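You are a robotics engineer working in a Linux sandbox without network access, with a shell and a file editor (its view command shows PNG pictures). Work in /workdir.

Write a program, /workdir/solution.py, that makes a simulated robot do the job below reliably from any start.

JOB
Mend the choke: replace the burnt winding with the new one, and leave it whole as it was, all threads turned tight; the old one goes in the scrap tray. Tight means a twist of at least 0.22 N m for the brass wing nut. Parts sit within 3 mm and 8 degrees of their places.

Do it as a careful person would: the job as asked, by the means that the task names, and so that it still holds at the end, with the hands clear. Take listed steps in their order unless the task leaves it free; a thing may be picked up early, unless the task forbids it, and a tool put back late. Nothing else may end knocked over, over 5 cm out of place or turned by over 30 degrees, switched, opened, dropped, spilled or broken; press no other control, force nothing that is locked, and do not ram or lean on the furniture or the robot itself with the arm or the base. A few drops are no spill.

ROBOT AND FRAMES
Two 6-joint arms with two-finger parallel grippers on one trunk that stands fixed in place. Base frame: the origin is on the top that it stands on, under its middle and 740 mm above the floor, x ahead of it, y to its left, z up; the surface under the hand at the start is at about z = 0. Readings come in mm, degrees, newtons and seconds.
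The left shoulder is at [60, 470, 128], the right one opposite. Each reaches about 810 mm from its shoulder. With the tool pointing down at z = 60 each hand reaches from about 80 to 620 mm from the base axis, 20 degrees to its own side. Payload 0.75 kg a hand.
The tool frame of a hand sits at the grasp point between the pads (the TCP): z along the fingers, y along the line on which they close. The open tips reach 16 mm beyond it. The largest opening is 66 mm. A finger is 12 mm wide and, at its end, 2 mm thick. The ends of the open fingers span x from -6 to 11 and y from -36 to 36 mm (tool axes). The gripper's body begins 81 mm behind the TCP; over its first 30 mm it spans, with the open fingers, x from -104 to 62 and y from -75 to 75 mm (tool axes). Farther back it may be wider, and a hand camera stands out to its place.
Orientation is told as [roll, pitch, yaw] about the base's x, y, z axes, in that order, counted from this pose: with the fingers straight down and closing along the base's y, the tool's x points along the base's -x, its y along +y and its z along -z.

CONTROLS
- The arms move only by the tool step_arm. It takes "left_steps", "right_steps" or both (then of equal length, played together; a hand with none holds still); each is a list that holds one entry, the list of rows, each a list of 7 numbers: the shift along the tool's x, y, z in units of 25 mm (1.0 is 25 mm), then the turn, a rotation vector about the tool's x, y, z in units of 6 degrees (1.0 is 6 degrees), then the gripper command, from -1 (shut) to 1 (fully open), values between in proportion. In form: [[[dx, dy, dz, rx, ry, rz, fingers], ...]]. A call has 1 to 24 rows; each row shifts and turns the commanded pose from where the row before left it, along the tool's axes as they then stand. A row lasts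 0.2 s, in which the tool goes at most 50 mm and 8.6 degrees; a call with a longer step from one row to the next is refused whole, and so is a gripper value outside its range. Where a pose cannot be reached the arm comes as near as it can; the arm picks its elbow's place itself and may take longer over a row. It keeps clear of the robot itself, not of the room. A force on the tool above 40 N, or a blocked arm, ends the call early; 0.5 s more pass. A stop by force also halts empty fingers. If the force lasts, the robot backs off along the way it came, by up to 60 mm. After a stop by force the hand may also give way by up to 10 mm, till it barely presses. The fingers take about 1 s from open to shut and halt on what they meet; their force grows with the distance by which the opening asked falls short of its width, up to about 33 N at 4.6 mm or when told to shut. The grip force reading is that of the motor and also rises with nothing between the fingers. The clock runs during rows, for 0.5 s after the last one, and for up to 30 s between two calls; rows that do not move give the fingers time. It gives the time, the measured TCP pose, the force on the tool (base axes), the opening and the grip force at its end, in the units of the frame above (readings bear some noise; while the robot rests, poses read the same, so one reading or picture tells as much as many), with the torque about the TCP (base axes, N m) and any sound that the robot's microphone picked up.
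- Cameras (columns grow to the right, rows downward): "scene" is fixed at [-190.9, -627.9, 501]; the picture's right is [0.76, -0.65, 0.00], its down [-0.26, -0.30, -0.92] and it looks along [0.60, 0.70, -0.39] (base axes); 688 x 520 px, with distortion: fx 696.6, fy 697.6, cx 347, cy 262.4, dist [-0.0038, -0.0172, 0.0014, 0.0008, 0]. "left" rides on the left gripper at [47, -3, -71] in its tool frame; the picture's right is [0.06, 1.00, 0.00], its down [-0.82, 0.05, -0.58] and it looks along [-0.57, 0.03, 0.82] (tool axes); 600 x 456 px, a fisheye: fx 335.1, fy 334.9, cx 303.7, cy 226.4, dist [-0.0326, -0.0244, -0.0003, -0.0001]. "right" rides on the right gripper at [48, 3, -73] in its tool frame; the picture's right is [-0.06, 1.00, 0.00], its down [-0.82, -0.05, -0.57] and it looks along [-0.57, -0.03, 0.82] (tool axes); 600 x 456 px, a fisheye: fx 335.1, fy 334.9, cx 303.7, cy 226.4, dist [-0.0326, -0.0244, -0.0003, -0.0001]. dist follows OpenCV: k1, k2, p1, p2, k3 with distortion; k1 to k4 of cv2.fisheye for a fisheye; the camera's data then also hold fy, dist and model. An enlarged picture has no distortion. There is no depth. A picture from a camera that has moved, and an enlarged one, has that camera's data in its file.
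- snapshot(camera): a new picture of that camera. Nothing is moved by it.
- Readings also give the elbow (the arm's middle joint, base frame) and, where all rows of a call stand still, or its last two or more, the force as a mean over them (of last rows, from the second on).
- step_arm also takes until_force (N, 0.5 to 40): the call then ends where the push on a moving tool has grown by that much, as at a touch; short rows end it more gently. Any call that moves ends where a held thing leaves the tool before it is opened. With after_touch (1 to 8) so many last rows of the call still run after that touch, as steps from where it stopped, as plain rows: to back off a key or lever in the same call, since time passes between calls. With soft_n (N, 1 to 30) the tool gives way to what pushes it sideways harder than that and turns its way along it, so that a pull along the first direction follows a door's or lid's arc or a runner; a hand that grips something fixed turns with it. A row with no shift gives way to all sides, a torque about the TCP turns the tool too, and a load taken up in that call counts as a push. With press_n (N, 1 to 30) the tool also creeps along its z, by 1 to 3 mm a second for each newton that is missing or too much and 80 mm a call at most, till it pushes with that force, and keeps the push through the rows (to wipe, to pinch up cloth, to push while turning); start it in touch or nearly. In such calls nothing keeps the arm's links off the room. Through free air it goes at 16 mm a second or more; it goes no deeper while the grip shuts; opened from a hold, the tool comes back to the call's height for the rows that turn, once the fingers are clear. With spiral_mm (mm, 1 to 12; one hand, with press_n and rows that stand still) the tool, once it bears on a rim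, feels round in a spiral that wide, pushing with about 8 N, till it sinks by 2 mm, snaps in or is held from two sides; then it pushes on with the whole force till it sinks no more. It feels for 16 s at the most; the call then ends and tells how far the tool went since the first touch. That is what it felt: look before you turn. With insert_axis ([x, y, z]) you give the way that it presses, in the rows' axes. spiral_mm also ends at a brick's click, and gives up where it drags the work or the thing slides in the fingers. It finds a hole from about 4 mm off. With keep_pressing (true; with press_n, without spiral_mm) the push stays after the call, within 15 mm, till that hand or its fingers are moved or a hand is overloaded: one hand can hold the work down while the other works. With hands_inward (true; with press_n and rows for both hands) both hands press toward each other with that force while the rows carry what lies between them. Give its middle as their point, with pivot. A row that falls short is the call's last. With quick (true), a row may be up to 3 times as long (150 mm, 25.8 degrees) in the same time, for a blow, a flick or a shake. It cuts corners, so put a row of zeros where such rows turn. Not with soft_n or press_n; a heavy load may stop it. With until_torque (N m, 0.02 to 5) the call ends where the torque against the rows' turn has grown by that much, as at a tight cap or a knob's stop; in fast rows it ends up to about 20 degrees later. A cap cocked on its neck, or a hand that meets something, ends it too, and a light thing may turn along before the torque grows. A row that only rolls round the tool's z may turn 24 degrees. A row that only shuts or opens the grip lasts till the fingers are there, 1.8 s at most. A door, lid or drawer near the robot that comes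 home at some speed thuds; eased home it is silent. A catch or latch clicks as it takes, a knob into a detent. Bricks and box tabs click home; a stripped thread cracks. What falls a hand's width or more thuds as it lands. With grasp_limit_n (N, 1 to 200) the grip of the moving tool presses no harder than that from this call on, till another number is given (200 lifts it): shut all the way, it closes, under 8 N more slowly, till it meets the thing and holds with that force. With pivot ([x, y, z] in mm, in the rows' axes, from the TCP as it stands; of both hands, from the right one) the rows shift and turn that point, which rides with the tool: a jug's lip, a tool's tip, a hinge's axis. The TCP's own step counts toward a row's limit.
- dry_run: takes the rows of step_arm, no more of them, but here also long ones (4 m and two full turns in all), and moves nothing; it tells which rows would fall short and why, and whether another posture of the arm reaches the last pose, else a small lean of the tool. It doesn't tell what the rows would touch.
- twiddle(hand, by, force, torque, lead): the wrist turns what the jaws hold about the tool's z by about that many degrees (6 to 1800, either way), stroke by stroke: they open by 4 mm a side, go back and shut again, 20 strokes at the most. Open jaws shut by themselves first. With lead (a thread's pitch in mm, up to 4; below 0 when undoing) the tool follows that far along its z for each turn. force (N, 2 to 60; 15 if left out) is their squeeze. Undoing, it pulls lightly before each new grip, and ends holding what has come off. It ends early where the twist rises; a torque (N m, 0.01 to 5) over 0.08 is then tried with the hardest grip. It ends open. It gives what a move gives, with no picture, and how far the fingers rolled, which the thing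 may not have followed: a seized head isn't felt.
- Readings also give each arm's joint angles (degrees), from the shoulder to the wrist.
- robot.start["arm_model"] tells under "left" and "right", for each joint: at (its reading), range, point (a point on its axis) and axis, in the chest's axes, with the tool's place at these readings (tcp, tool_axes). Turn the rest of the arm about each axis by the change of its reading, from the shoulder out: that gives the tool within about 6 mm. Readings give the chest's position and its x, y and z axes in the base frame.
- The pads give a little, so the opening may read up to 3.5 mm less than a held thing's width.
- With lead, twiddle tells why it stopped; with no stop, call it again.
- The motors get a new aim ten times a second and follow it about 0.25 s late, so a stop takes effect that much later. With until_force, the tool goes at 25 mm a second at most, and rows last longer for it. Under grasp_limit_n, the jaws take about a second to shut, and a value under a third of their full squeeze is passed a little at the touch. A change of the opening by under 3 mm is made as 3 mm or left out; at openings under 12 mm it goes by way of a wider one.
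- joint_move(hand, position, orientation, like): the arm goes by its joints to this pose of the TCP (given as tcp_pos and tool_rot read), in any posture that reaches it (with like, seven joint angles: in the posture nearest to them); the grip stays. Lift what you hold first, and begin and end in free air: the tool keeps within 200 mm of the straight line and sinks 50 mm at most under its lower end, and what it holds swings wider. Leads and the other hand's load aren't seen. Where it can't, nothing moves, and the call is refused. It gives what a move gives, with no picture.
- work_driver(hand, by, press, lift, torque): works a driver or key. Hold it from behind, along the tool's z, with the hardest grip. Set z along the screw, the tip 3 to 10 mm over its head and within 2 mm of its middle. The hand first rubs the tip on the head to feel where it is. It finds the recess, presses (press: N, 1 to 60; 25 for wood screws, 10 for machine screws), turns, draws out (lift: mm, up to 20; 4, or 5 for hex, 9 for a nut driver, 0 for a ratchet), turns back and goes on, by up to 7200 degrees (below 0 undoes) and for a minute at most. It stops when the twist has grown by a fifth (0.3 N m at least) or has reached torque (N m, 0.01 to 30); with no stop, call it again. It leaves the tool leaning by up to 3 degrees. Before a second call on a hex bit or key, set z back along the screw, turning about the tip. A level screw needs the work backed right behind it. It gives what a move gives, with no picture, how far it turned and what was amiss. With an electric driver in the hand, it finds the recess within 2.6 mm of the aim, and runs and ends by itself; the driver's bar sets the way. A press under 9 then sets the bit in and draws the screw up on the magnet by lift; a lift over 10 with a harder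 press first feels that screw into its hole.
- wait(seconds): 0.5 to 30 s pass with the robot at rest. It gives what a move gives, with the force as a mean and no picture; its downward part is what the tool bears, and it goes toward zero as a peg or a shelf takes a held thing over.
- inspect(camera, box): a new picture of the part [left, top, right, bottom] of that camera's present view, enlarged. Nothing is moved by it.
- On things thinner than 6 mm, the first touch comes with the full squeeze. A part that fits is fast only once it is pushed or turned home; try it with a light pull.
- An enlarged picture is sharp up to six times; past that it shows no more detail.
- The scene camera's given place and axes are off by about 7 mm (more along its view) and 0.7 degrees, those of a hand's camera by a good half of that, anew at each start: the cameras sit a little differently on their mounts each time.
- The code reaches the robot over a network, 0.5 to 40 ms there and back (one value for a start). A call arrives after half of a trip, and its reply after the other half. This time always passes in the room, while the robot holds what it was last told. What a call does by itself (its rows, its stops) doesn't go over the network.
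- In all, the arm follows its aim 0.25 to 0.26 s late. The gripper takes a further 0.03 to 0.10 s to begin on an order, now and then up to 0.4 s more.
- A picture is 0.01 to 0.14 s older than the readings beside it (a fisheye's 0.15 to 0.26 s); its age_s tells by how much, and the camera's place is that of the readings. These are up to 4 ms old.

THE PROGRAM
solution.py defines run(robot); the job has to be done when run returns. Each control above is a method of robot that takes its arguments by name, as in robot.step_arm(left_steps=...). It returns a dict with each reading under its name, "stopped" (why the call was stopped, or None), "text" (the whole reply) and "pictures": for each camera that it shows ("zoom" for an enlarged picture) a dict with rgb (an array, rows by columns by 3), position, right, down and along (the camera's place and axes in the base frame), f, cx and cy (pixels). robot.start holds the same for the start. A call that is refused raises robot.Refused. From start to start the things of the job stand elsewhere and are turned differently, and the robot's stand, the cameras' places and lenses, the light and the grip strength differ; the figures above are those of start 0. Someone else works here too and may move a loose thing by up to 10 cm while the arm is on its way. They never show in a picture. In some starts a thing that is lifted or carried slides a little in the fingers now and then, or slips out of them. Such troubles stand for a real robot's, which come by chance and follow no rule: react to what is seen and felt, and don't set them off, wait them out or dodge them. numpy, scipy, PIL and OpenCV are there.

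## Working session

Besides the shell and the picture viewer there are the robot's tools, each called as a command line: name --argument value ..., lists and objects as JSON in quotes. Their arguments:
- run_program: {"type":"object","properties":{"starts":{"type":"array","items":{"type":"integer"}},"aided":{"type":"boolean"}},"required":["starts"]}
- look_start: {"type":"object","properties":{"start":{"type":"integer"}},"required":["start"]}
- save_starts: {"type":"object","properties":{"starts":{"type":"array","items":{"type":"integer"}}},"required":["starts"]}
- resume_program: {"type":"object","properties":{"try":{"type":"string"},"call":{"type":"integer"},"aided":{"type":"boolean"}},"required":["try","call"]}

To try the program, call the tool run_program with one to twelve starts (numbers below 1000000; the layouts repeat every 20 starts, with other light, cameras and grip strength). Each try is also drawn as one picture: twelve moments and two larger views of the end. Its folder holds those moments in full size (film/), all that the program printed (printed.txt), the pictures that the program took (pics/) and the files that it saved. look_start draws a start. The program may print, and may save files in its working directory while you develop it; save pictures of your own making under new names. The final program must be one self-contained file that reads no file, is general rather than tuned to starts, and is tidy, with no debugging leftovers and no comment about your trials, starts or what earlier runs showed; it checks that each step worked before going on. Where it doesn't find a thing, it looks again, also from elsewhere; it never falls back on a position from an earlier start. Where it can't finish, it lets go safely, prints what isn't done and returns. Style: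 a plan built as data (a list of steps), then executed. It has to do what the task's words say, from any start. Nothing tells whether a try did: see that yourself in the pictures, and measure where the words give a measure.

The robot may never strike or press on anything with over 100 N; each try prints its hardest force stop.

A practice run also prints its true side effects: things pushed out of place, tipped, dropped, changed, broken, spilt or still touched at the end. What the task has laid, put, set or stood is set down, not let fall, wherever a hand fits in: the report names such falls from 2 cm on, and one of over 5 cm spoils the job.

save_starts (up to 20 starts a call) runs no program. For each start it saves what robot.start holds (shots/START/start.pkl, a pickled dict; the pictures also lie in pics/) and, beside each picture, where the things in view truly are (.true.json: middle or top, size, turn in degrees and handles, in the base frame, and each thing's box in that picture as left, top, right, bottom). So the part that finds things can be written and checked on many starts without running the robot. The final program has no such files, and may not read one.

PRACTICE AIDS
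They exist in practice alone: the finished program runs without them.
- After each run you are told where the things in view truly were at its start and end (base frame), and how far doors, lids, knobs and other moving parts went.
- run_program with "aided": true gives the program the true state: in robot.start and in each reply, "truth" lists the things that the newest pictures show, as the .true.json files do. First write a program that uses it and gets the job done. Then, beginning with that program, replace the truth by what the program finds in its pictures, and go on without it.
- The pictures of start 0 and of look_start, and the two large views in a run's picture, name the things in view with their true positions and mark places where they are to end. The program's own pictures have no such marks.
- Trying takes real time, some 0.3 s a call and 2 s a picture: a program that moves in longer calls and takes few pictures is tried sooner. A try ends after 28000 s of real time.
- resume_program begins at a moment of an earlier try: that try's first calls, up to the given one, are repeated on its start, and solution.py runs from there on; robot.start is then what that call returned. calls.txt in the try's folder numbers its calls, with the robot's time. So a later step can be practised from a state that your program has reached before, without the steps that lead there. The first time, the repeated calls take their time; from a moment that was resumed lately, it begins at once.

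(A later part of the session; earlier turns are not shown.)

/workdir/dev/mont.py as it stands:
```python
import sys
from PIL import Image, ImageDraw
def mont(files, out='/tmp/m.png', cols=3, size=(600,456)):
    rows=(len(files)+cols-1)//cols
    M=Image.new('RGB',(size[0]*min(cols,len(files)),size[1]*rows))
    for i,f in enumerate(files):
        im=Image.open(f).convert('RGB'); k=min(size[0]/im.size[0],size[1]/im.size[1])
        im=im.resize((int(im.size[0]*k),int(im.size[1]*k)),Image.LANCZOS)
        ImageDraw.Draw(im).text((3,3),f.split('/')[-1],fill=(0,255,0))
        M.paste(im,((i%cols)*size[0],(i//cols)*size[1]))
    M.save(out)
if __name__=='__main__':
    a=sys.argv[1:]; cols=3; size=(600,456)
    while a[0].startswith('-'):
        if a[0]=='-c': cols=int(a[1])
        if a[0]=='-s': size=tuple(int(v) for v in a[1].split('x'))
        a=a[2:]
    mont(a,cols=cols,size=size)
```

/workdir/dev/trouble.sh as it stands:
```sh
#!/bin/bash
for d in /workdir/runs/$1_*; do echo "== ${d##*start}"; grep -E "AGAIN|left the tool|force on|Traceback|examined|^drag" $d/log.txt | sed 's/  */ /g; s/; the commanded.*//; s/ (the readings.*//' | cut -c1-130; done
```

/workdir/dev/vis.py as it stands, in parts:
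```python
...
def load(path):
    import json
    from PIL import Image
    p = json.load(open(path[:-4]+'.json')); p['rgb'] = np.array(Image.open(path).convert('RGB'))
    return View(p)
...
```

run_program --starts '[112,113,114,115,116,117,118,119,120,121,122,123]' --aided true

```text
start 112: the program ran to its end; ended at 1449 s after 950 calls; force stops 0; side effects: none; picture: runs/027_start112/film.png
truly, at the start (base frame, mm): winding middle [370.0, 22.0, 49.0], turned -90.0 degrees; winding middle [418.0, 120.0, 23.0], turned 171.0 degrees; winding middle [370.0, -82.0, 49.0], turned -90.0 degrees; laminated iron yoke middle [370.0, -30.0, 85.0], turned -90.0 degrees; clamp bar middle [370.0, -30.0, 101.0], turned -90.0 degrees; white insulating bush middle [370.0, 56.0, 109.0], turned -90.0 degrees; white insulating bush middle [370.0, -116.0, 109.0], turned -90.0 degrees; brass wing nut middle [370.0, 56.0, 124.0], turned -90.0 degrees; brass wing nut middle [370.0, -116.0, 124.0], turned -90.0 degrees; burnt winding middle [370.0, -30.0, 49.0], turned -90.0 degrees; scrap tray top [430.0, -300.0, 4.0], turned -90.0 degrees; choke core middle [370.0, -30.0, 64.0], turned -90.0 degrees; scrap tray middle [430.0, -300.0, 16.0], turned -90.0 degrees
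truly, at the end (base frame, mm): winding middle [370.0, 22.0, 49.0], turned -90.0 degrees; winding middle [370.0, -30.0, 49.0], turned -90.0 degrees; winding middle [369.0, -82.0, 49.0], turned -90.0 degrees; laminated iron yoke middle [370.0, -30.0, 85.0], turned -90.0 degrees; clamp bar middle [369.0, -31.0, 100.0], turned -90.0 degrees; white insulating bush middle [370.0, 56.0, 109.0], turned -90.0 degrees; white insulating bush middle [370.0, -116.0, 109.0], turned -91.0 degrees; brass wing nut middle [370.0, 56.0, 124.0], turned 156.0 degrees; brass wing nut middle [369.0, -116.0, 124.0], turned -123.0 degrees; burnt winding middle [431.0, -299.0, 27.0], turned -90.0 degrees; scrap tray top [430.0, -300.0, 4.0], turned -90.0 degrees; scrap tray middle [430.0, -300.0, 16.0], turned -90.0 degrees; choke core middle [370.0, -30.0, 64.0], turned -90.0 degrees
The choke is mended.

start 113: the program ran to its end; ended at 1439 s after 954 calls; force stops 0; side effects: none; picture: runs/027_start113/film.png
truly, at the start (base frame, mm): winding middle [370.0, 122.0, 49.0], turned -90.0 degrees; winding middle [537.0, 67.0, 23.0], turned 11.0 degrees; winding middle [370.0, 18.0, 49.0], turned -90.0 degrees; laminated iron yoke middle [370.0, 70.0, 85.0], turned -90.0 degrees; clamp bar middle [370.0, 70.0, 101.0], turned -90.0 degrees; white insulating bush middle [370.0, 156.0, 109.0], turned -90.0 degrees; white insulating bush middle [370.0, -16.0, 109.0], turned -90.0 degrees; brass wing nut middle [370.0, 156.0, 124.0], turned -90.0 degrees; brass wing nut middle [370.0, -16.0, 124.0], turned -90.0 degrees; burnt winding middle [370.0, 70.0, 49.0], turned -90.0 degrees; scrap tray top [430.0, -200.0, 4.0], turned -90.0 degrees; choke core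 middle [370.0, 70.0, 64.0], turned -90.0 degrees; scrap tray middle [430.0, -200.0, 16.0], turned -90.0 degrees
truly, at the end (base frame, mm): winding middle [370.0, 122.0, 49.0], turned -90.0 degrees; winding middle [370.0, 69.0, 49.0], turned 90.0 degrees; winding middle [370.0, 18.0, 49.0], turned -90.0 degrees; laminated iron yoke middle [370.0, 70.0, 85.0], turned -90.0 degrees; clamp bar middle [370.0, 69.0, 100.0], turned -90.0 degrees; white insulating bush middle [370.0, 156.0, 109.0], turned -90.0 degrees; white insulating bush middle [370.0, -16.0, 109.0], turned -90.0 degrees; brass wing nut middle [370.0, 156.0, 124.0], turned -137.0 degrees; brass wing nut middle [369.0, -16.0, 124.0], turned -121.0 degrees; burnt winding middle [429.0, -199.0, 27.0], turned -90.0 degrees; scrap tray top [430.0, -200.0, 4.0], turned -90.0 degrees; scrap tray middle [430.0, -200.0, 16.0], turned -90.0 degrees; choke core middle [370.0, 70.0, 64.0], turned -90.0 degrees; cream pole wedge middle [404.0, -735.0, 34.0], turned 2.0 degrees
The choke is mended.

start 114: the program ran to its end; ended at 1354 s after 890 calls; force stops 0; side effects: none; picture: runs/027_start114/film.png
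truly, at the start (base frame, mm): winding middle [320.0, 72.0, 49.0], turned -90.0 degrees; winding middle [457.0, 173.0, 23.0], turned -73.0 degrees; winding middle [320.0, -32.0, 49.0], turned -90.0 degrees; laminated iron yoke middle [320.0, 20.0, 85.0], turned -90.0 degrees; clamp bar middle [320.0, 20.0, 101.0], turned -90.0 degrees; white insulating bush middle [320.0, 106.0, 109.0], turned -90.0 degrees; white insulating bush middle [320.0, -66.0, 109.0], turned -90.0 degrees; brass wing nut middle [320.0, 106.0, 124.0], turned -90.0 degrees; brass wing nut middle [320.0, -66.0, 124.0], turned -90.0 degrees; burnt winding middle [320.0, 20.0, 49.0], turned -90.0 degrees; scrap tray top [380.0, -250.0, 4.0], turned -90.0 degrees; choke core middle [320.0, 20.0, 64.0], turned -90.0 degrees; scrap tray middle [380.0, -250.0, 16.0], turned -90.0 degrees
truly, at the end (base frame, mm): winding middle [320.0, 72.0, 49.0], turned -90.0 degrees; winding middle [320.0, 20.0, 49.0], turned -90.0 degrees; winding middle [320.0, -32.0, 49.0], turned -90.0 degrees; laminated iron yoke middle [319.0, 20.0, 85.0], turned -90.0 degrees; clamp bar middle [319.0, 21.0, 100.0], turned -90.0 degrees; white insulating bush middle [319.0, 106.0, 109.0], turned -90.0 degrees; white insulating bush middle [320.0, -65.0, 109.0], turned -90.0 degrees; brass wing nut middle [320.0, 106.0, 124.0], turned -134.0 degrees; brass wing nut middle [320.0, -66.0, 124.0], turned -178.0 degrees; burnt winding middle [379.0, -258.0, 27.0], turned -90.0 degrees; scrap tray top [380.0, -250.0, 4.0], turned -90.0 degrees; scrap tray middle [380.0, -250.0, 16.0], turned -90.0 degrees; choke core middle [320.0, 20.0, 64.0], turned -90.0 degrees
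The choke is mended.

start 115: the program ran to its end; ended at 1379 s after 916 calls; force stops 0; side effects: none; picture: runs/027_start115/film.png
truly, at the start (base frame, mm): winding middle [370.0, 122.0, 49.0], turned -90.0 degrees; winding middle [477.0, 105.0, 23.0], turned -114.0 degrees; winding middle [370.0, 18.0, 49.0], turned -90.0 degrees; laminated iron yoke middle [370.0, 70.0, 85.0], turned -90.0 degrees; clamp bar middle [370.0, 70.0, 101.0], turned -90.0 degrees; white insulating bush middle [370.0, 156.0, 109.0], turned -90.0 degrees; white insulating bush middle [370.0, -16.0, 109.0], turned -90.0 degrees; brass wing nut middle [370.0, 156.0, 124.0], turned -90.0 degrees; brass wing nut middle [370.0, -16.0, 124.0], turned -90.0 degrees; burnt winding middle [370.0, 70.0, 49.0], turned -90.0 degrees; scrap tray top [430.0, -200.0, 4.0], turned -90.0 degrees; choke core middle [370.0, 70.0, 64.0], turned -90.0 degrees; scrap tray middle [430.0, -200.0, 16.0], turned -90.0 degrees
truly, at the end (base frame, mm): winding middle [370.0, 121.0, 49.0], turned -90.0 degrees; winding middle [369.0, 69.0, 49.0], turned -90.0 degrees; winding middle [369.0, 17.0, 49.0], turned -90.0 degrees; laminated iron yoke middle [370.0, 69.0, 85.0], turned -90.0 degrees; clamp bar middle [369.0, 69.0, 100.0], turned -90.0 degrees; white insulating bush middle [370.0, 155.0, 109.0], turned -91.0 degrees; white insulating bush middle [369.0, -17.0, 109.0], turned -90.0 degrees; brass wing nut middle [370.0, 155.0, 124.0], turned -127.0 degrees; brass wing nut middle [369.0, -17.0, 124.0], turned 169.0 degrees; burnt winding middle [430.0, -199.0, 27.0], turned -90.0 degrees; scrap tray top [430.0, -200.0, 4.0], turned -90.0 degrees; scrap tray middle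 [430.0, -200.0, 16.0], turned -90.0 degrees; choke core middle [369.0, 69.0, 64.0], turned -90.0 degrees; cream pole wedge middle [404.0, -735.0, 34.0], turned 2.0 degrees
The choke is mended.

start 116: the program ran to its end; ended at 1472 s after 973 calls; force stops 0; side effects: none; picture: runs/027_start116/film.png
truly, at the start (base frame, mm): winding middle [370.0, 122.0, 49.0], turned -90.0 degrees; winding middle [405.0, 265.0, 23.0], turned 83.0 degrees; winding middle [370.0, 18.0, 49.0], turned -90.0 degrees; laminated iron yoke middle [370.0, 70.0, 85.0], turned -90.0 degrees; clamp bar middle [370.0, 70.0, 101.0], turned -90.0 degrees; white insulating bush middle [370.0, 156.0, 109.0], turned -90.0 degrees; white insulating bush middle [370.0, -16.0, 109.0], turned -90.0 degrees; brass wing nut middle [370.0, 156.0, 124.0], turned -90.0 degrees; brass wing nut middle [370.0, -16.0, 124.0], turned -90.0 degrees; burnt winding middle [370.0, 70.0, 49.0], turned -90.0 degrees; scrap tray top [430.0, -200.0, 4.0], turned -90.0 degrees; choke core middle [370.0, 70.0, 64.0], turned -90.0 degrees; scrap tray middle [430.0, -200.0, 16.0], turned -90.0 degrees
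truly, at the end (base frame, mm): winding middle [369.0, 122.0, 49.0], turned -90.0 degrees; winding middle [369.0, 69.0, 49.0], turned 90.0 degrees; winding middle [369.0, 18.0, 49.0], turned -90.0 degrees; laminated iron yoke middle [369.0, 70.0, 85.0], turned -90.0 degrees; clamp bar middle [369.0, 69.0, 100.0], turned -90.0 degrees; white insulating bush middle [369.0, 155.0, 109.0], turned -95.0 degrees; white insulating bush middle [369.0, -16.0, 109.0], turned -90.0 degrees; brass wing nut middle [369.0, 156.0, 124.0], turned -136.0 degrees; brass wing nut middle [369.0, -16.0, 124.0], turned 160.0 degrees; burnt winding middle [428.0, -201.0, 27.0], turned -90.0 degrees; scrap tray top [430.0, -200.0, 4.0], turned -90.0 degrees; scrap tray middle [430.0, -200.0, 16.0], turned -90.0 degrees; choke core middle [369.0, 70.0, 64.0], turned -90.0 degrees; cream pole wedge middle [404.0, -735.0, 34.0], turned 2.0 degrees
The choke is mended.

start 117: the program ran to its end; ended at 1365 s after 905 calls; force stops 0; side effects: none; picture: runs/027_start117/film.png
truly, at the start (base frame, mm): winding middle [320.0, 72.0, 49.0], turned -90.0 degrees; winding middle [408.0, 129.0, 23.0], turned -9.0 degrees; winding middle [320.0, -32.0, 49.0], turned -90.0 degrees; laminated iron yoke middle [320.0, 20.0, 85.0], turned -90.0 degrees; clamp bar middle [320.0, 20.0, 101.0], turned -90.0 degrees; white insulating bush middle [320.0, 106.0, 109.0], turned -90.0 degrees; white insulating bush middle [320.0, -66.0, 109.0], turned -90.0 degrees; brass wing nut middle [320.0, 106.0, 124.0], turned -90.0 degrees; brass wing nut middle [320.0, -66.0, 124.0], turned -90.0 degrees; burnt winding middle [320.0, 20.0, 49.0], turned -90.0 degrees; scrap tray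 top [380.0, -250.0, 4.0], turned -90.0 degrees; choke core middle [320.0, 20.0, 64.0], turned -90.0 degrees; scrap tray middle [380.0, -250.0, 16.0], turned -90.0 degrees
truly, at the end (base frame, mm): winding middle [319.0, 72.0, 49.0], turned -90.0 degrees; winding middle [319.0, 20.0, 49.0], turned -90.0 degrees; winding middle [320.0, -32.0, 49.0], turned -90.0 degrees; laminated iron yoke middle [319.0, 20.0, 85.0], turned -90.0 degrees; clamp bar middle [319.0, 19.0, 100.0], turned -90.0 degrees; white insulating bush middle [319.0, 106.0, 109.0], turned -89.0 degrees; white insulating bush middle [320.0, -66.0, 109.0], turned -90.0 degrees; brass wing nut middle [319.0, 106.0, 124.0], turned 155.0 degrees; brass wing nut middle [320.0, -66.0, 124.0], turned -179.0 degrees; burnt winding middle [379.0, -249.0, 27.0], turned -90.0 degrees; scrap tray top [380.0, -250.0, 4.0], turned -90.0 degrees; scrap tray middle [380.0, -250.0, 16.0], turned -90.0 degrees; choke core middle [319.0, 20.0, 64.0], turned -90.0 degrees
The choke is mended.

start 118: the program ran to its end; ended at 3574 s after 3069 calls; force stops 0; side effects: none; picture: runs/027_start118/film.png
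truly, at the start (base frame, mm): winding middle [370.0, 122.0, 49.0], turned -90.0 degrees; winding middle [345.0, 231.0, 23.0], turned -20.0 degrees; winding middle [370.0, 18.0, 49.0], turned -90.0 degrees; laminated iron yoke middle [370.0, 70.0, 85.0], turned -90.0 degrees; clamp bar middle [370.0, 70.0, 101.0], turned -90.0 degrees; white insulating bush middle [370.0, 156.0, 109.0], turned -90.0 degrees; white insulating bush middle [370.0, -16.0, 109.0], turned -90.0 degrees; brass wing nut middle [370.0, 156.0, 124.0], turned -90.0 degrees; brass wing nut middle [370.0, -16.0, 124.0], turned -90.0 degrees; burnt winding middle [370.0, 70.0, 49.0], turned -90.0 degrees; scrap tray top [430.0, -200.0, 4.0], turned -90.0 degrees; choke core middle [370.0, 70.0, 64.0], turned -90.0 degrees; scrap tray middle [430.0, -200.0, 16.0], turned -90.0 degrees
truly, at the end (base frame, mm): winding middle [370.0, 121.0, 49.0], turned -90.0 degrees; winding middle [369.0, 68.0, 49.0], turned -90.0 degrees; winding middle [369.0, 17.0, 49.0], turned -90.0 degrees; laminated iron yoke middle [485.0, 74.0, 11.0], turned -89.0 degrees; clamp bar middle [370.0, 69.0, 87.0], turned -90.0 degrees; white insulating bush middle [246.0, 196.0, 5.0], turned -90.0 degrees; white insulating bush middle [285.0, -101.0, 5.0], turned -90.0 degrees; brass wing nut middle [471.0, 212.0, 10.0], turned -148.0 degrees; brass wing nut middle [225.0, 87.0, 10.0], turned -76.0 degrees; burnt winding middle [430.0, -198.0, 27.0], turned -90.0 degrees; scrap tray top [430.0, -200.0, 4.0], turned -90.0 degrees; scrap tray middle [430.0, -200.0, 16.0], turned -90.0 degrees; choke core middle [370.0, 69.0, 64.0], turned -90.0 degrees; cream pole wedge middle [404.0, -735.0, 34.0], turned 2.0 degrees
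Stopped: the bar does not get to its place.  Not done: seat bar, seat left bush, seat left nut, run_down left nut, seat right bush, seat right nut, run_down right nut, snug right nut, tighten left nut, tighten right nut, tighten left nut, clear

start 119: the program ran to its end; ended at 1385 s after 890 calls; force stops 0; side effects: none; picture: runs/027_start119/film.png
truly, at the start (base frame, mm): winding middle [370.0, 122.0, 49.0], turned -90.0 degrees; winding middle [493.0, 195.0, 23.0], turned 80.0 degrees; winding middle [370.0, 18.0, 49.0], turned -90.0 degrees; laminated iron yoke middle [370.0, 70.0, 85.0], turned -90.0 degrees; clamp bar middle [370.0, 70.0, 101.0], turned -90.0 degrees; white insulating bush middle [370.0, 156.0, 109.0], turned -90.0 degrees; white insulating bush middle [370.0, -16.0, 109.0], turned -90.0 degrees; brass wing nut middle [370.0, 156.0, 124.0], turned -90.0 degrees; brass wing nut middle [370.0, -16.0, 124.0], turned -90.0 degrees; burnt winding middle [370.0, 70.0, 49.0], turned -90.0 degrees; scrap tray top [430.0, -200.0, 4.0], turned -90.0 degrees; choke core middle [370.0, 70.0, 64.0], turned -90.0 degrees; scrap tray middle [430.0, -200.0, 16.0], turned -90.0 degrees
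truly, at the end (base frame, mm): winding middle [368.0, 122.0, 49.0], turned -89.0 degrees; winding middle [368.0, 70.0, 49.0], turned 91.0 degrees; winding middle [369.0, 18.0, 49.0], turned -89.0 degrees; laminated iron yoke middle [368.0, 70.0, 85.0], turned -90.0 degrees; clamp bar middle [368.0, 70.0, 100.0], turned -89.0 degrees; white insulating bush middle [368.0, 156.0, 109.0], turned -89.0 degrees; white insulating bush middle [369.0, -16.0, 109.0], turned -89.0 degrees; brass wing nut middle [368.0, 156.0, 124.0], turned 161.0 degrees; brass wing nut middle [369.0, -16.0, 124.0], turned 61.0 degrees; burnt winding middle [430.0, -201.0, 27.0], turned -90.0 degrees; scrap tray top [430.0, -200.0, 4.0], turned -90.0 degrees; scrap tray middle [430.0, -200.0, 16.0], turned -90.0 degrees; choke core middle [368.0, 70.0, 64.0], turned -89.0 degrees
The choke is mended.

start 120: the program ran to its end; ended at 1327 s after 892 calls; force stops 0; side effects: none; picture: runs/027_start120/film.png
truly, at the start (base frame, mm): winding middle [320.0, 72.0, 49.0], turned -90.0 degrees; winding middle [477.0, 78.0, 23.0], turned -111.0 degrees; winding middle [320.0, -32.0, 49.0], turned -90.0 degrees; laminated iron yoke middle [320.0, 20.0, 85.0], turned -90.0 degrees; clamp bar middle [320.0, 20.0, 101.0], turned -90.0 degrees; white insulating bush middle [320.0, 106.0, 109.0], turned -90.0 degrees; white insulating bush middle [320.0, -66.0, 109.0], turned -90.0 degrees; brass wing nut middle [320.0, 106.0, 124.0], turned -90.0 degrees; brass wing nut middle [320.0, -66.0, 124.0], turned -90.0 degrees; burnt winding middle [320.0, 20.0, 49.0], turned -90.0 degrees; scrap tray top [380.0, -250.0, 4.0], turned -90.0 degrees; choke core middle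 [320.0, 20.0, 64.0], turned -90.0 degrees; scrap tray middle [380.0, -250.0, 16.0], turned -90.0 degrees
truly, at the end (base frame, mm): winding middle [320.0, 71.0, 49.0], turned -90.0 degrees; winding middle [320.0, 19.0, 49.0], turned -90.0 degrees; winding middle [319.0, -33.0, 49.0], turned -90.0 degrees; laminated iron yoke middle [319.0, 20.0, 85.0], turned -90.0 degrees; clamp bar middle [319.0, 19.0, 100.0], turned -90.0 degrees; white insulating bush middle [320.0, 105.0, 109.0], turned -90.0 degrees; white insulating bush middle [319.0, -67.0, 109.0], turned -90.0 degrees; brass wing nut middle [320.0, 105.0, 124.0], turned -136.0 degrees; brass wing nut middle [319.0, -67.0, 124.0], turned -176.0 degrees; burnt winding middle [380.0, -249.0, 27.0], turned -90.0 degrees; scrap tray top [380.0, -250.0, 4.0], turned -90.0 degrees; scrap tray middle [380.0, -250.0, 16.0], turned -90.0 degrees; choke core middle [320.0, 19.0, 64.0], turned -90.0 degrees
The choke is mended.

start 121: the program ran to its end; ended at 1345 s after 877 calls; force stops 0; side effects: none; picture: runs/027_start121/film.png
truly, at the start (base frame, mm): winding middle [370.0, 122.0, 49.0], turned -90.0 degrees; winding middle [518.0, 341.0, 23.0], turned 123.0 degrees; winding middle [370.0, 18.0, 49.0], turned -90.0 degrees; laminated iron yoke middle [370.0, 70.0, 85.0], turned -90.0 degrees; clamp bar middle [370.0, 70.0, 101.0], turned -90.0 degrees; white insulating bush middle [370.0, 156.0, 109.0], turned -90.0 degrees; white insulating bush middle [370.0, -16.0, 109.0], turned -90.0 degrees; brass wing nut middle [370.0, 156.0, 124.0], turned -90.0 degrees; brass wing nut middle [370.0, -16.0, 124.0], turned -90.0 degrees; burnt winding middle [370.0,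 70.0, 49.0], turned -90.0 degrees; scrap tray top [430.0, -200.0, 4.0], turned -90.0 degrees; scrap tray middle [430.0, -200.0, 16.0], turned -90.0 degrees; choke core middle [370.0, 70.0, 64.0], turned -90.0 degrees
truly, at the end (base frame, mm): winding middle [370.0, 122.0, 49.0], turned -90.0 degrees; winding middle [370.0, 70.0, 49.0], turned 90.0 degrees; winding middle [370.0, 18.0, 49.0], turned -90.0 degrees; laminated iron yoke middle [370.0, 70.0, 85.0], turned -90.0 degrees; clamp bar middle [369.0, 70.0, 100.0], turned -90.0 degrees; white insulating bush middle [370.0, 155.0, 109.0], turned -90.0 degrees; white insulating bush middle [370.0, -15.0, 109.0], turned -90.0 degrees; brass wing nut middle [370.0, 156.0, 124.0], turned -138.0 degrees; brass wing nut middle [370.0, -16.0, 124.0], turned -175.0 degrees; burnt winding middle [430.0, -199.0, 27.0], turned -90.0 degrees; scrap tray top [430.0, -200.0, 4.0], turned -90.0 degrees; scrap tray middle [430.0, -200.0, 16.0], turned -90.0 degrees; choke core middle [370.0, 70.0, 64.0], turned -90.0 degrees; cream pole wedge middle [404.0, -735.0, 34.0], turned 2.0 degrees
The choke is mended.

start 122: the program ran to its end; ended at 1413 s after 937 calls; force stops 0; side effects: none; picture: runs/027_start122/film.png
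truly, at the start (base frame, mm): winding middle [370.0, 122.0, 49.0], turned -90.0 degrees; winding middle [230.0, 178.0, 23.0], turned -112.0 degrees; winding middle [370.0, 18.0, 49.0], turned -90.0 degrees; laminated iron yoke middle [370.0, 70.0, 85.0], turned -90.0 degrees; clamp bar middle [370.0, 70.0, 101.0], turned -90.0 degrees; white insulating bush middle [370.0, 156.0, 109.0], turned -90.0 degrees; white insulating bush middle [370.0, -16.0, 109.0], turned -90.0 degrees; brass wing nut middle [370.0, 156.0, 124.0], turned -90.0 degrees; brass wing nut middle [370.0, -16.0, 124.0], turned -90.0 degrees; burnt winding middle [370.0, 70.0, 49.0], turned -90.0 degrees; scrap tray top [430.0, -200.0, 4.0], turned -90.0 degrees; choke core middle [370.0, 70.0, 64.0], turned -90.0 degrees; scrap tray middle [430.0, -200.0, 16.0], turned -90.0 degrees
truly, at the end (base frame, mm): winding middle [370.0, 122.0, 49.0], turned -90.0 degrees; winding middle [370.0, 70.0, 49.0], turned -90.0 degrees; winding middle [370.0, 18.0, 49.0], turned -90.0 degrees; laminated iron yoke middle [371.0, 70.0, 85.0], turned -90.0 degrees; clamp bar middle [370.0, 69.0, 100.0], turned -90.0 degrees; white insulating bush middle [370.0, 155.0, 109.0], turned -89.0 degrees; white insulating bush middle [371.0, -16.0, 109.0], turned -90.0 degrees; brass wing nut middle [371.0, 156.0, 124.0], turned 170.0 degrees; brass wing nut middle [370.0, -16.0, 124.0], turned 179.0 degrees; burnt winding middle [430.0, -198.0, 27.0], turned -90.0 degrees; scrap tray top [430.0, -200.0, 4.0], turned -90.0 degrees; scrap tray middle [430.0, -200.0, 16.0], turned -90.0 degrees; choke core middle [370.0, 70.0, 64.0], turned -90.0 degrees; cream pole wedge middle [404.0, -735.0, 34.0], turned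 2.0 degrees
The choke is mended.

start 123: the program ran to its end; ended at 1420 s after 954 calls; force stops 0; side effects: none; picture: runs/027_start123/film.png
truly, at the start (base frame, mm): winding middle [370.0, 122.0, 49.0], turned -90.0 degrees; winding middle [472.0, 128.0, 23.0], turned 161.0 degrees; winding middle [370.0, 18.0, 49.0], turned -90.0 degrees; laminated iron yoke middle [370.0, 70.0, 85.0], turned -90.0 degrees; clamp bar middle [370.0, 70.0, 101.0], turned -90.0 degrees; white insulating bush middle [370.0, 156.0, 109.0], turned -90.0 degrees; white insulating bush middle [370.0, -16.0, 109.0], turned -90.0 degrees; brass wing nut middle [370.0, 156.0, 124.0], turned -90.0 degrees; brass wing nut middle [370.0, -16.0, 124.0], turned -90.0 degrees; burnt winding middle [370.0, 70.0, 49.0], turned -90.0 degrees; scrap tray top [430.0, -200.0, 4.0], turned -90.0 degrees; choke core middle [370.0, 70.0, 64.0], turned -90.0 degrees; scrap tray middle [430.0, -200.0, 16.0], turned -90.0 degrees
truly, at the end (base frame, mm): winding middle [368.0, 122.0, 49.0], turned -90.0 degrees; winding middle [368.0, 70.0, 49.0], turned 90.0 degrees; winding middle [369.0, 18.0, 49.0], turned -90.0 degrees; laminated iron yoke middle [368.0, 71.0, 85.0], turned -90.0 degrees; clamp bar middle [368.0, 69.0, 100.0], turned -90.0 degrees; white insulating bush middle [368.0, 156.0, 109.0], turned -90.0 degrees; white insulating bush middle [369.0, -16.0, 109.0], turned -90.0 degrees; brass wing nut middle [368.0, 156.0, 124.0], turned 153.0 degrees; brass wing nut middle [369.0, -16.0, 124.0], turned -2.0 degrees; burnt winding middle [430.0, -198.0, 27.0], turned -90.0 degrees; scrap tray top [430.0, -200.0, 4.0], turned -90.0 degrees; scrap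 tray middle [430.0, -200.0, 16.0], turned -90.0 degrees; choke core middle [369.0, 70.0, 64.0], turned -90.0 degrees; cream pole wedge middle [404.0, -735.0, 34.0], turned 2.0 degrees
The choke is mended.
```

```bash
cd /workdir; dev/trouble.sh 027 | uniq -c | head -50; grep -E "^STEP|AGAIN|^move|examined|!!|see yoke|rummage" runs/027_start118/log.txt | sed -n '/STEP park bar/,$p' | sed 's/  */ /g; s/; the commanded.*//' | cut -c1-170 | head -50
```

```text
      1 == 112
      1 == 113
      1 == 114
      1 == 115
      1 == 116
      1 == 117
      1 == 118
      1 AGAIN the fingers missed the right nut
      1 AGAIN the right nut is not seen at its place
      1  examined right nut 0.71 0.71 o045.jpg err [-0.3 -2.1 5.5] ttilt 46 at [356.3 -12.5 129.9] yaw 99.8 tilt 46.8
     12 AGAIN the bar does not get to its place
      1 == 119
      1 AGAIN the bar is not seen at its place
      1  examined bar 0.90 0.90 o083.jpg err [ 1. -2.1 -3.6] ttilt 0 at [121. 188.8 5.9] yaw 94.4 tilt 176.1
      1 == 120
      1 == 121
      1 == 122
      1 == 123
STEP park bar call 334 t 551.0
move bar left [310. 330. 0.] -4.55 slant 0.00 lean 0.00 0.00
STEP park yoke call 359 t 592.8
move yoke left [475. 330. 0.] -94.55 slant 0.00 lean 0.00 0.00
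 see yoke 0.81 193.50 [-0.21 0.01 0.25 0.13 0.17 -0.02] o061.jpg err [-0. 0.2 0.2] ttilt 0 at [363.5 75.7 74.2] yaw -94.6 tilt 0.2
 see yoke 0.89 192.74 [ 0.24 0.16 -0.55 0.06 -0.17 -0.04] o062.jpg err [ 0.1 -0. -0.3] ttilt 0 at [363.6 75.4 73.7] yaw -94.6 tilt 0.2
 see yoke 0.90 194.68 [-0.93 -0.2 -0.02 -0.05 0.03 0.03] o063.jpg err [ 0.7 0.3 -0.6] ttilt 0 at [364.2 74.7 89.4] yaw -94.6 tilt 0.4 held [-1.07 0.02 0.31 -0.02 -0.04 -0
 see yoke 0.90 193.26 [-0.07 -0.02 0.06 0.07 -0.05 0.01] o064.jpg err [ 0.1 -0.2 0.8] ttilt 1 at [474.1 330.3 49.8] yaw -94.8 tilt 0.2 held [-1.15 -0.01 0.37 0.06 -0.09 -
 see yoke 0.86 195.97 [-0.48 -0.29 0.15 -0.03 0.4 0.17] o065.jpg err [0.5 0.4 1.4] ttilt 0 at [476.6 329.7 1.4] yaw -94.5 tilt 0.5
STEP scrap burnt winding call 386 t 631.7
move burnt winding left [205. 0. 0.] -94.55 slant 0.00 lean 0.00 0.00
move burnt winding right [ 399.92 -200.17 4. ] -94.62 slant 0.00 lean 0.12 0.00
STEP seat new winding call 445 t 715.3
move new winding left [363.45 75.48 26. ] -94.55 slant 0.00 lean 0.65 0.00
STEP seat yoke call 480 t 764.0
move yoke left [363.45 75.48 74. ] -94.55 slant 0.00 lean 0.54 0.00
 see yoke 0.86 193.74 [-0.69 -0.66 0.13 -0.03 0.02 0.22] o086.jpg err [-0.1 1.1 1.5] ttilt 0 at [476. 330.5 1.5] yaw -94.2 tilt 0.5
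 see yoke 0.85 195.63 [ 0.2 -0.02 -0.19 0.01 -0.05 0.04] o087.jpg err [-0.2 0.9 1.3] ttilt 0 at [475.9 330.3 1.3] yaw -94.2 tilt 0.5
 see yoke 0.88 192.36 [-0.68 -0.17 0.47 -0.02 0.13 -0.04] o088.jpg err [-0.3 1.5 1.8] ttilt 0 at [475.8 330.9 1.8] yaw -94.2 tilt 0.5
 see yoke 0.89 193.59 [-0.26 -0.11 0.09 -0.17 0.02 -0.04] o089.jpg err [0.3 1.9 1.8] ttilt 0 at [476.4 330.2 16.8] yaw -94.2 tilt 0.7 held [-0.47 0.07 -0.83 -0.21 -0.08 -
 see yoke 0.90 193.86 [ 0.01 0.01 0.06 0.03 0.03 -0.02] o090.jpg err [ 0.6 -0. -0.6] ttilt 1 at [364. 74.3 92.4] yaw -94.5 tilt 0.6 held [-0.45 0.07 -0.77 -0.18 -0.06 -0.
 see yoke 0.89 192.90 [-0. -0. -0. -0. 0.01 -0.01] o091.jpg err [ 0.2 -0.2 -0.4] ttilt 0 at [363.6 75.3 87.6] yaw -94.6 tilt 0.1 held [-0.46 0.07 -0.77 -0.18 -0.05 -0.09]
 see yoke 0.77 197.60 [-0.39 0.01 0.29 0.2 0.34 -0.02] o092.jpg err [-0.4 0.7 0.1] ttilt 0 at [363.1 75.2 74.1] yaw -94.6 tilt 0.2
STEP seat bar call 517 t 809.8
move bar left [363.45 75.48 96. ] -94.55 slant 0.00 lean 0.15 0.00
move bar left [363.45 75.48 96. ] -94.55 slant 0.00 lean 1.12 0.00
move bar left [363.45 75.48 96. ] -94.55 slant 0.00 lean 1.75 0.00
move bar left [363.45 75.48 96. ] -94.55 slant 0.00 lean 1.75 0.00
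move bar left [363.45 75.48 96. ] -94.55 slant 0.00 lean 1.37 0.00
AGAIN the bar does not get to its place
move bar left [363.45 75.48 96. ] -94.55 slant 0.00 lean 2.41 0.00
move bar left [363.45 75.48 96. ] -94.55 slant 0.00 lean 0.95 0.00
move bar left [363.45 75.48 96. ] -94.55 slant 0.00 lean 0.48 0.00
move bar left [363.45 75.48 96. ] -94.55 slant 0.00 lean 2.26 0.00
move bar left [363.45 75.48 96. ] -94.55 slant 0.00 lean 1.57 0.00
AGAIN the bar does not get to its place
move bar left [363.45 75.48 96. ] -94.55 slant 0.00 lean 1.59 0.00
move bar left [363.45 75.48 96. ] -94.55 slant 0.00 lean 1.72 0.00
move bar left [363.45 75.48 96. ] -94.55 slant 0.00 lean 0.91 0.00
move bar left [363.45 75.48 96. ] -94.55 slant 0.00 lean 1.06 0.00
move bar left [363.45 75.48 96. ] -94.55 slant 0.00 lean 0.95 0.00
AGAIN the bar does not get to its place
move bar left [363.45 75.48 96. ] -94.55 slant 0.00 lean 0.13 0.00
move bar left [363.45 75.48 96. ] -94.55 slant 0.00 lean 0.87 0.00
move bar left [363.45 75.48 96. ] -94.55 slant 0.00 lean 1.02 0.00
move bar left [363.45 75.48 96. ] -94.55 slant 0.00 lean 1.77 0.00
move bar left [363.45 75.48 96. ] -94.55 slant 0.00 lean 0.37 0.00
AGAIN the bar does not get to its place
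move bar left [363.45 75.48 96. ] -94.55 slant 0.00 lean 1.70 0.00
move bar left [363.45 75.48 96. ] -94.55 slant 0.00 lean 0.50 0.00
```

```bash
cd /workdir; python3 - <<'E'
import pickle
C=pickle.load(open('runs/027_start118/calls.pkl','rb'))
last=None
for i,(k,kw,r) in enumerate(C[:620]):
    for t in r.get('truth') or []:
        if t['name'].startswith('laminated') and i>505:
            p=(t['centre'],t['yaw'],t['tilt'])
            if p!=last: print(i+1,k,r.get('t'),p)
            last=p
E
sed -n '/STEP seat bar/,$p' runs/027_start118/log.txt | grep -E "see|lowered|locate" | head -18 | sed 's/  */ /g' | cut -c1-150; echo; sed -n '/STEP undo right nut/,/STEP park right bush/p' runs/027_start118/log.txt | grep -B14 -A8 "not seen" | sed 's/  */ /g; s/dq.*F/F/' | cut -c1-150
```

```text
507 step_arm 799.8 ([370.0, 69.0, 99.0], -90.0, 0)
508 step_arm 801.2 ([369.0, 71.0, 96.0], -90.0, 1)
509 step_arm 802.6 ([370.0, 70.0, 99.0], -90.0, 0)
512 step_arm 805.3 ([370.0, 69.0, 85.0], -90.0, 1)
513 step_arm 806.2 ([370.0, 69.0, 85.0], -90.0, 0)
564 step_arm 870.4 ([484.0, 74.0, 12.0], -89.0, 2)
565 step_arm 872.9 ([485.0, 74.0, 11.0], -89.0, 0)
 locate 0.00 0.00 [0. 0. 0. 0. 0. 0.]
 see bar 0.86 215.44 [ 0.79 0.69 0.9 0.05 -0.13 0.2 ] o093.jpg err [-0.3 1.3 -0.1] ttilt 0 at [310.2 329.8 0.4] yaw -4.0 tilt 0.3
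 locate 0.83 3.53 [ 0.37 0.37 -0.7 0.05 -0.01 0.08]
 see bar 0.83 214.17 [ 0.07 -0.25 0.05 0.03 -0.01 -0.22] o094.jpg err [-0.2 1.1 -0.1] ttilt 0 at [310.2 329.6 0.4] yaw -4.2 tilt 0.3
 locate 0.00 0.00 [0. 0. 0. 0. 0. 0.]
 see bar 0.84 215.94 [-0.22 0.15 -0.31 0.02 -0.04 -0.04] o095.jpg err [-0.4 1.2 -0.4] ttilt 0 at [310. 329.7 0.1] yaw -4.3 tilt 0.3
 locate 0.88 4.50 [ 0.29 0.35 -0.76 0.06 -0. 0.06]
 see bar 0.85 203.99 [-0.28 -0.69 -0.04 0. 0.04 -0.02] o096.jpg err [-0.3 0.9 0.2] ttilt 0 at [310.2 329.4 14.7] yaw -4.3 tilt 0.4 held [-0.52 0.03 1.
 locate 0.83 50.38 [ 0.68 -0.42 -0.42 -0.02 0.07 -0.03]
 see bar 0.84 204.31 [ 0.33 -0.02 -0.03 -0.22 -0.12 -0.03] o097.jpg err [-0. 1. 0.3] ttilt 1 at [363.5 75.4 139.8] yaw -94.8 tilt 1.2 held [-0.21 0.05
 locate 0.83 53.45 [-0.22 0.78 0.23 -0.01 0.08 -0.05]
 see bar 0.82 203.51 [-0. -0. -0.05 -0. 0.03 -0.01] o098.jpg err [-0.8 1.2 0.8] ttilt 0 at [363.6 74.6 131.3] yaw -94.4 tilt 0.1 held [-0.21 0.05 1.23
 locate 0.84 53.19 [-0.33 0.09 0.36 -0.06 0.08 -0.06]
 see bar 0.81 203.53 [ 0.01 0. 0.03 0. -0.02 -0.01] o099.jpg err [ 0.5 1. -0. ] ttilt 0 at [363.9 75.4 132.5] yaw -94.7 tilt 0.2 held [-0.21 0.05 1.26
 locate 0.83 51.80 [ 0.18 0.06 -0.01 -0.02 -0.07 -0.05]
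 see bar 0.81 203.56 [ 0.03 0. 0.01 -0.02 -0.02 -0. ] o100.jpg err [ 0.1 1.2 -0.2] ttilt 0 at [363.5 75.6 132.3] yaw -94.4 tilt 0.1 held [-0.18 0.05 1
 lowered 120.00 [ 0.31 -0.45 27.75 -0.19 -0.02 0.09]
 lowered 120.00 [ 0.42 -0.26 23.12 -0.14 -0.15 0.07]

 shut 33.00
 stroke -180.00 -179.53 -120.62 33.00 [ 0.05 0.04 -0.05] 120.92
 locate 0.79 210.18 [-0.2 -0.57 -0.18 0.07 0.02 -0.02]
 see right nut 0.81 60.44 [-0.26 -0.04 0.16 -0.11 -0.12 0.29] o042.jpg err [-0. 0.3 0.8] ttilt 0 at [356.6 -10. 121.1] yaw -97.4 tilt 0.2
 shut 33.00
 stroke -180.00 -179.30 -120.40 33.00 [-0.12 0.18 -0.04] 121.58
 locate 0.79 203.96 [-0. -0.06 -0.18 0.09 -0.01 0.02]
 see right nut 0.80 60.77 [ 0.54 0.06 -0.48 0.12 0.18 0.05] o043.jpg err [-0. 0.6 0.8] ttilt 0 at [356.6 -9.7 121.1] yaw 81.9 tilt 0.2
 shut 33.00
 stroke -180.00 -179.78 -120.40 33.00 [ 0.2 -0.17 0. ] 121.60
 drive r t=418 mv [-0. 0. 6.] miss [ 0.5 0.72 -4.42 -0.29 0.19 0.08] F [1.2, 1.8, -0.7] 
 pull 1.61
 locate 0.76 188.31 [-0. 0.07 0.1 0.04 0.01 -0.08]
 see right nut 0.28 53.29 [ 0.02 0.07 1.05 -0.05 0.02 14.72] o044.jpg err [-4.9 -5. 1.3] ttilt 46 at [356.7 -10.3 122.6] yaw -83.6 tilt 0.1
AGAIN the right nut is not seen at its place
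 drive r t=428 mv [ 13. -360.4 76.8] miss [ 0.45 0.62 2.4 0.33 -0.26 -0.17] F [-6.6, -1.3, -3.8] 
 drive l t=432 mv [ 33.5 -266. -4.7] miss [ 0.77 -0.96 0.4 0.22 -0.02 0.14] F [-6.3, 7.8, -5.8] 
 locate 0.71 163.47 [ 0.54 -0.17 0.47 -0.08 -0.03 0.04]
 drive l t=436 mv [-32.4 267.2 3.1] miss [-0.5 -1.03 -0.06 -0.1 0.06 -0. ] F [2.4, -0.9, 1.8] 
 drive r t=440 mv [-36.6 315.4 -7.4] miss [ 0.95 0.35 -1.08 -0.1 0.05 0.08] F [5.9, 7.9, 4.5] 
 locate 0.74 166.67 [ 0.01 0.39 -1.56 0.08 -0.05 0.02]
 drive r t=446 mv [-13.6 6.6 -0.2] miss [ 0.26 -0.23 0.12 0.01 -0.07 0.22] F [0.6, 1.0, -0.5] 
 locate 0.75 180.37 [-0.14 -0.58 -0.13 0.11 -0.07 0.22]
```

```bash
cd /workdir; sed -n '/STEP seat bar/,$p' runs/027_start118/log.txt | sed -n '/o100.jpg/,$p' | head -16 | sed 's/  */ /g; s/dq.*F/F/' | cut -c1-170;  python3 - <<'E'
import pickle
C=pickle.load(open('runs/027_start118/calls.pkl','rb'))
print([ (i+1,[t['centre'] for t in r.get('truth') or [] if t['name'].startswith('laminated')]) for i,(k,kw,r) in enumerate(C) if 514<i<566 and k in('snapshot',)])
E
python3 dev/mont.py -c 2 -s 800x400 runs/027_start118/o092.jpg runs/027_start118/o097.jpg runs/027_start118/o100.jpg runs/027_start118/o101.jpg runs/027_start118/o044.jpg runs/027_start118/o045.jpg
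```

```text
 see bar 0.81 203.56 [ 0.03 0. 0.01 -0.02 -0.02 -0. ] o100.jpg err [ 0.1 1.2 -0.2] ttilt 0 at [363.5 75.6 132.3] yaw -94.4 tilt 0.1 held [-0.18 0.05 1.28 -0.48 -0.06 -0.0
 line up [ 0.08 0.15 0.29 0.04 -0.11 0.13]
 drive l t=864 mv [ -0.2 -0.3 -13.3] miss [ 0.38 -0.31 4.74 -0.18 -0.04 0.1 ] F [-0.5, 3.0, -2.3] 
 lowered 120.00 [ 0.31 -0.45 27.75 -0.19 -0.02 0.09]
 drive l t=865 mv [-0.4 0.3 -7.2] miss [ 0.42 -0.16 2.61 -0.13 -0.16 0.08] F [1.0, -2.0, -1.0] 
 lowered 120.00 [ 0.42 -0.26 23.12 -0.14 -0.15 0.07]
 drive l t=868 mv [ -0.6 -0.1 -24.1] miss [-0.14 0.05 13.6 -0.8 -0.52 0.13] F [2.0, -2.7, 7.4] 
 lowered 96.00 [-0.14 -0.34 12.64 -0.84 -0.46 0.11]
 drive l t=870 mv [ 0.1 -0.1 -16.1] miss [ 0.34 -0.19 15.03 -1.01 -0.77 0.09] F [-1.9, 3.8, 5.7] 
 lowered 96.00 [ 0.38 -0.71 11.6 -1.06 -0.69 0.06]
 drive l t=873 mv [ -0.4 0.2 -17.5] miss [ 0.27 -0.14 17.55 -1.25 -1. 0.08] F [1.7, -3.4, 11.2] 
 lowered 96.00 [ 0.36 -0.76 11.63 -1.32 -0.9 0.05]
 drive l t=876 mv [ 0.2 0.6 24.5] miss [ 0.63 -0.01 4.77 -0.4 -0.23 -0.01] F [-2.7, 3.7, -4.4] 
 drive l t=877 mv [-0.6 0. -4.8] miss [-0.09 0.27 1.8 -0.23 -0.11 -0.04] F [-2.9, 4.3, -6.2] 
 locate 0.84 49.81 [-0.65 0. 0.1 0.02 0.11 -0. ]
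 see bar 0.85 201.92 [ 0.28 0.01 -0.98 0.18 1.16 -0.04] o101.jpg err [-0.5 -0.4 0.3] ttilt 1 at [364. 76.1 134.8] yaw -94.6 tilt 0.9 held [ 0.28 0.04 0.24 -0.31 1.1 -0.07
[(516, [[370.0, 69.0, 85.0]]), (521, [[370.0, 69.0, 85.0]]), (524, [[370.0, 69.0, 85.0]]), (528, [[370.0, 69.0, 85.0]]), (537, [[370.0, 69.0, 85.0]]), (542, [[370.0, 69.0, 85.0]]), (549, [[370.0, 69.0, 85.0]]), (556, [[370.0, 69.0, 85.0]]), (559, [[370.0, 69.0, 85.0]])]
```

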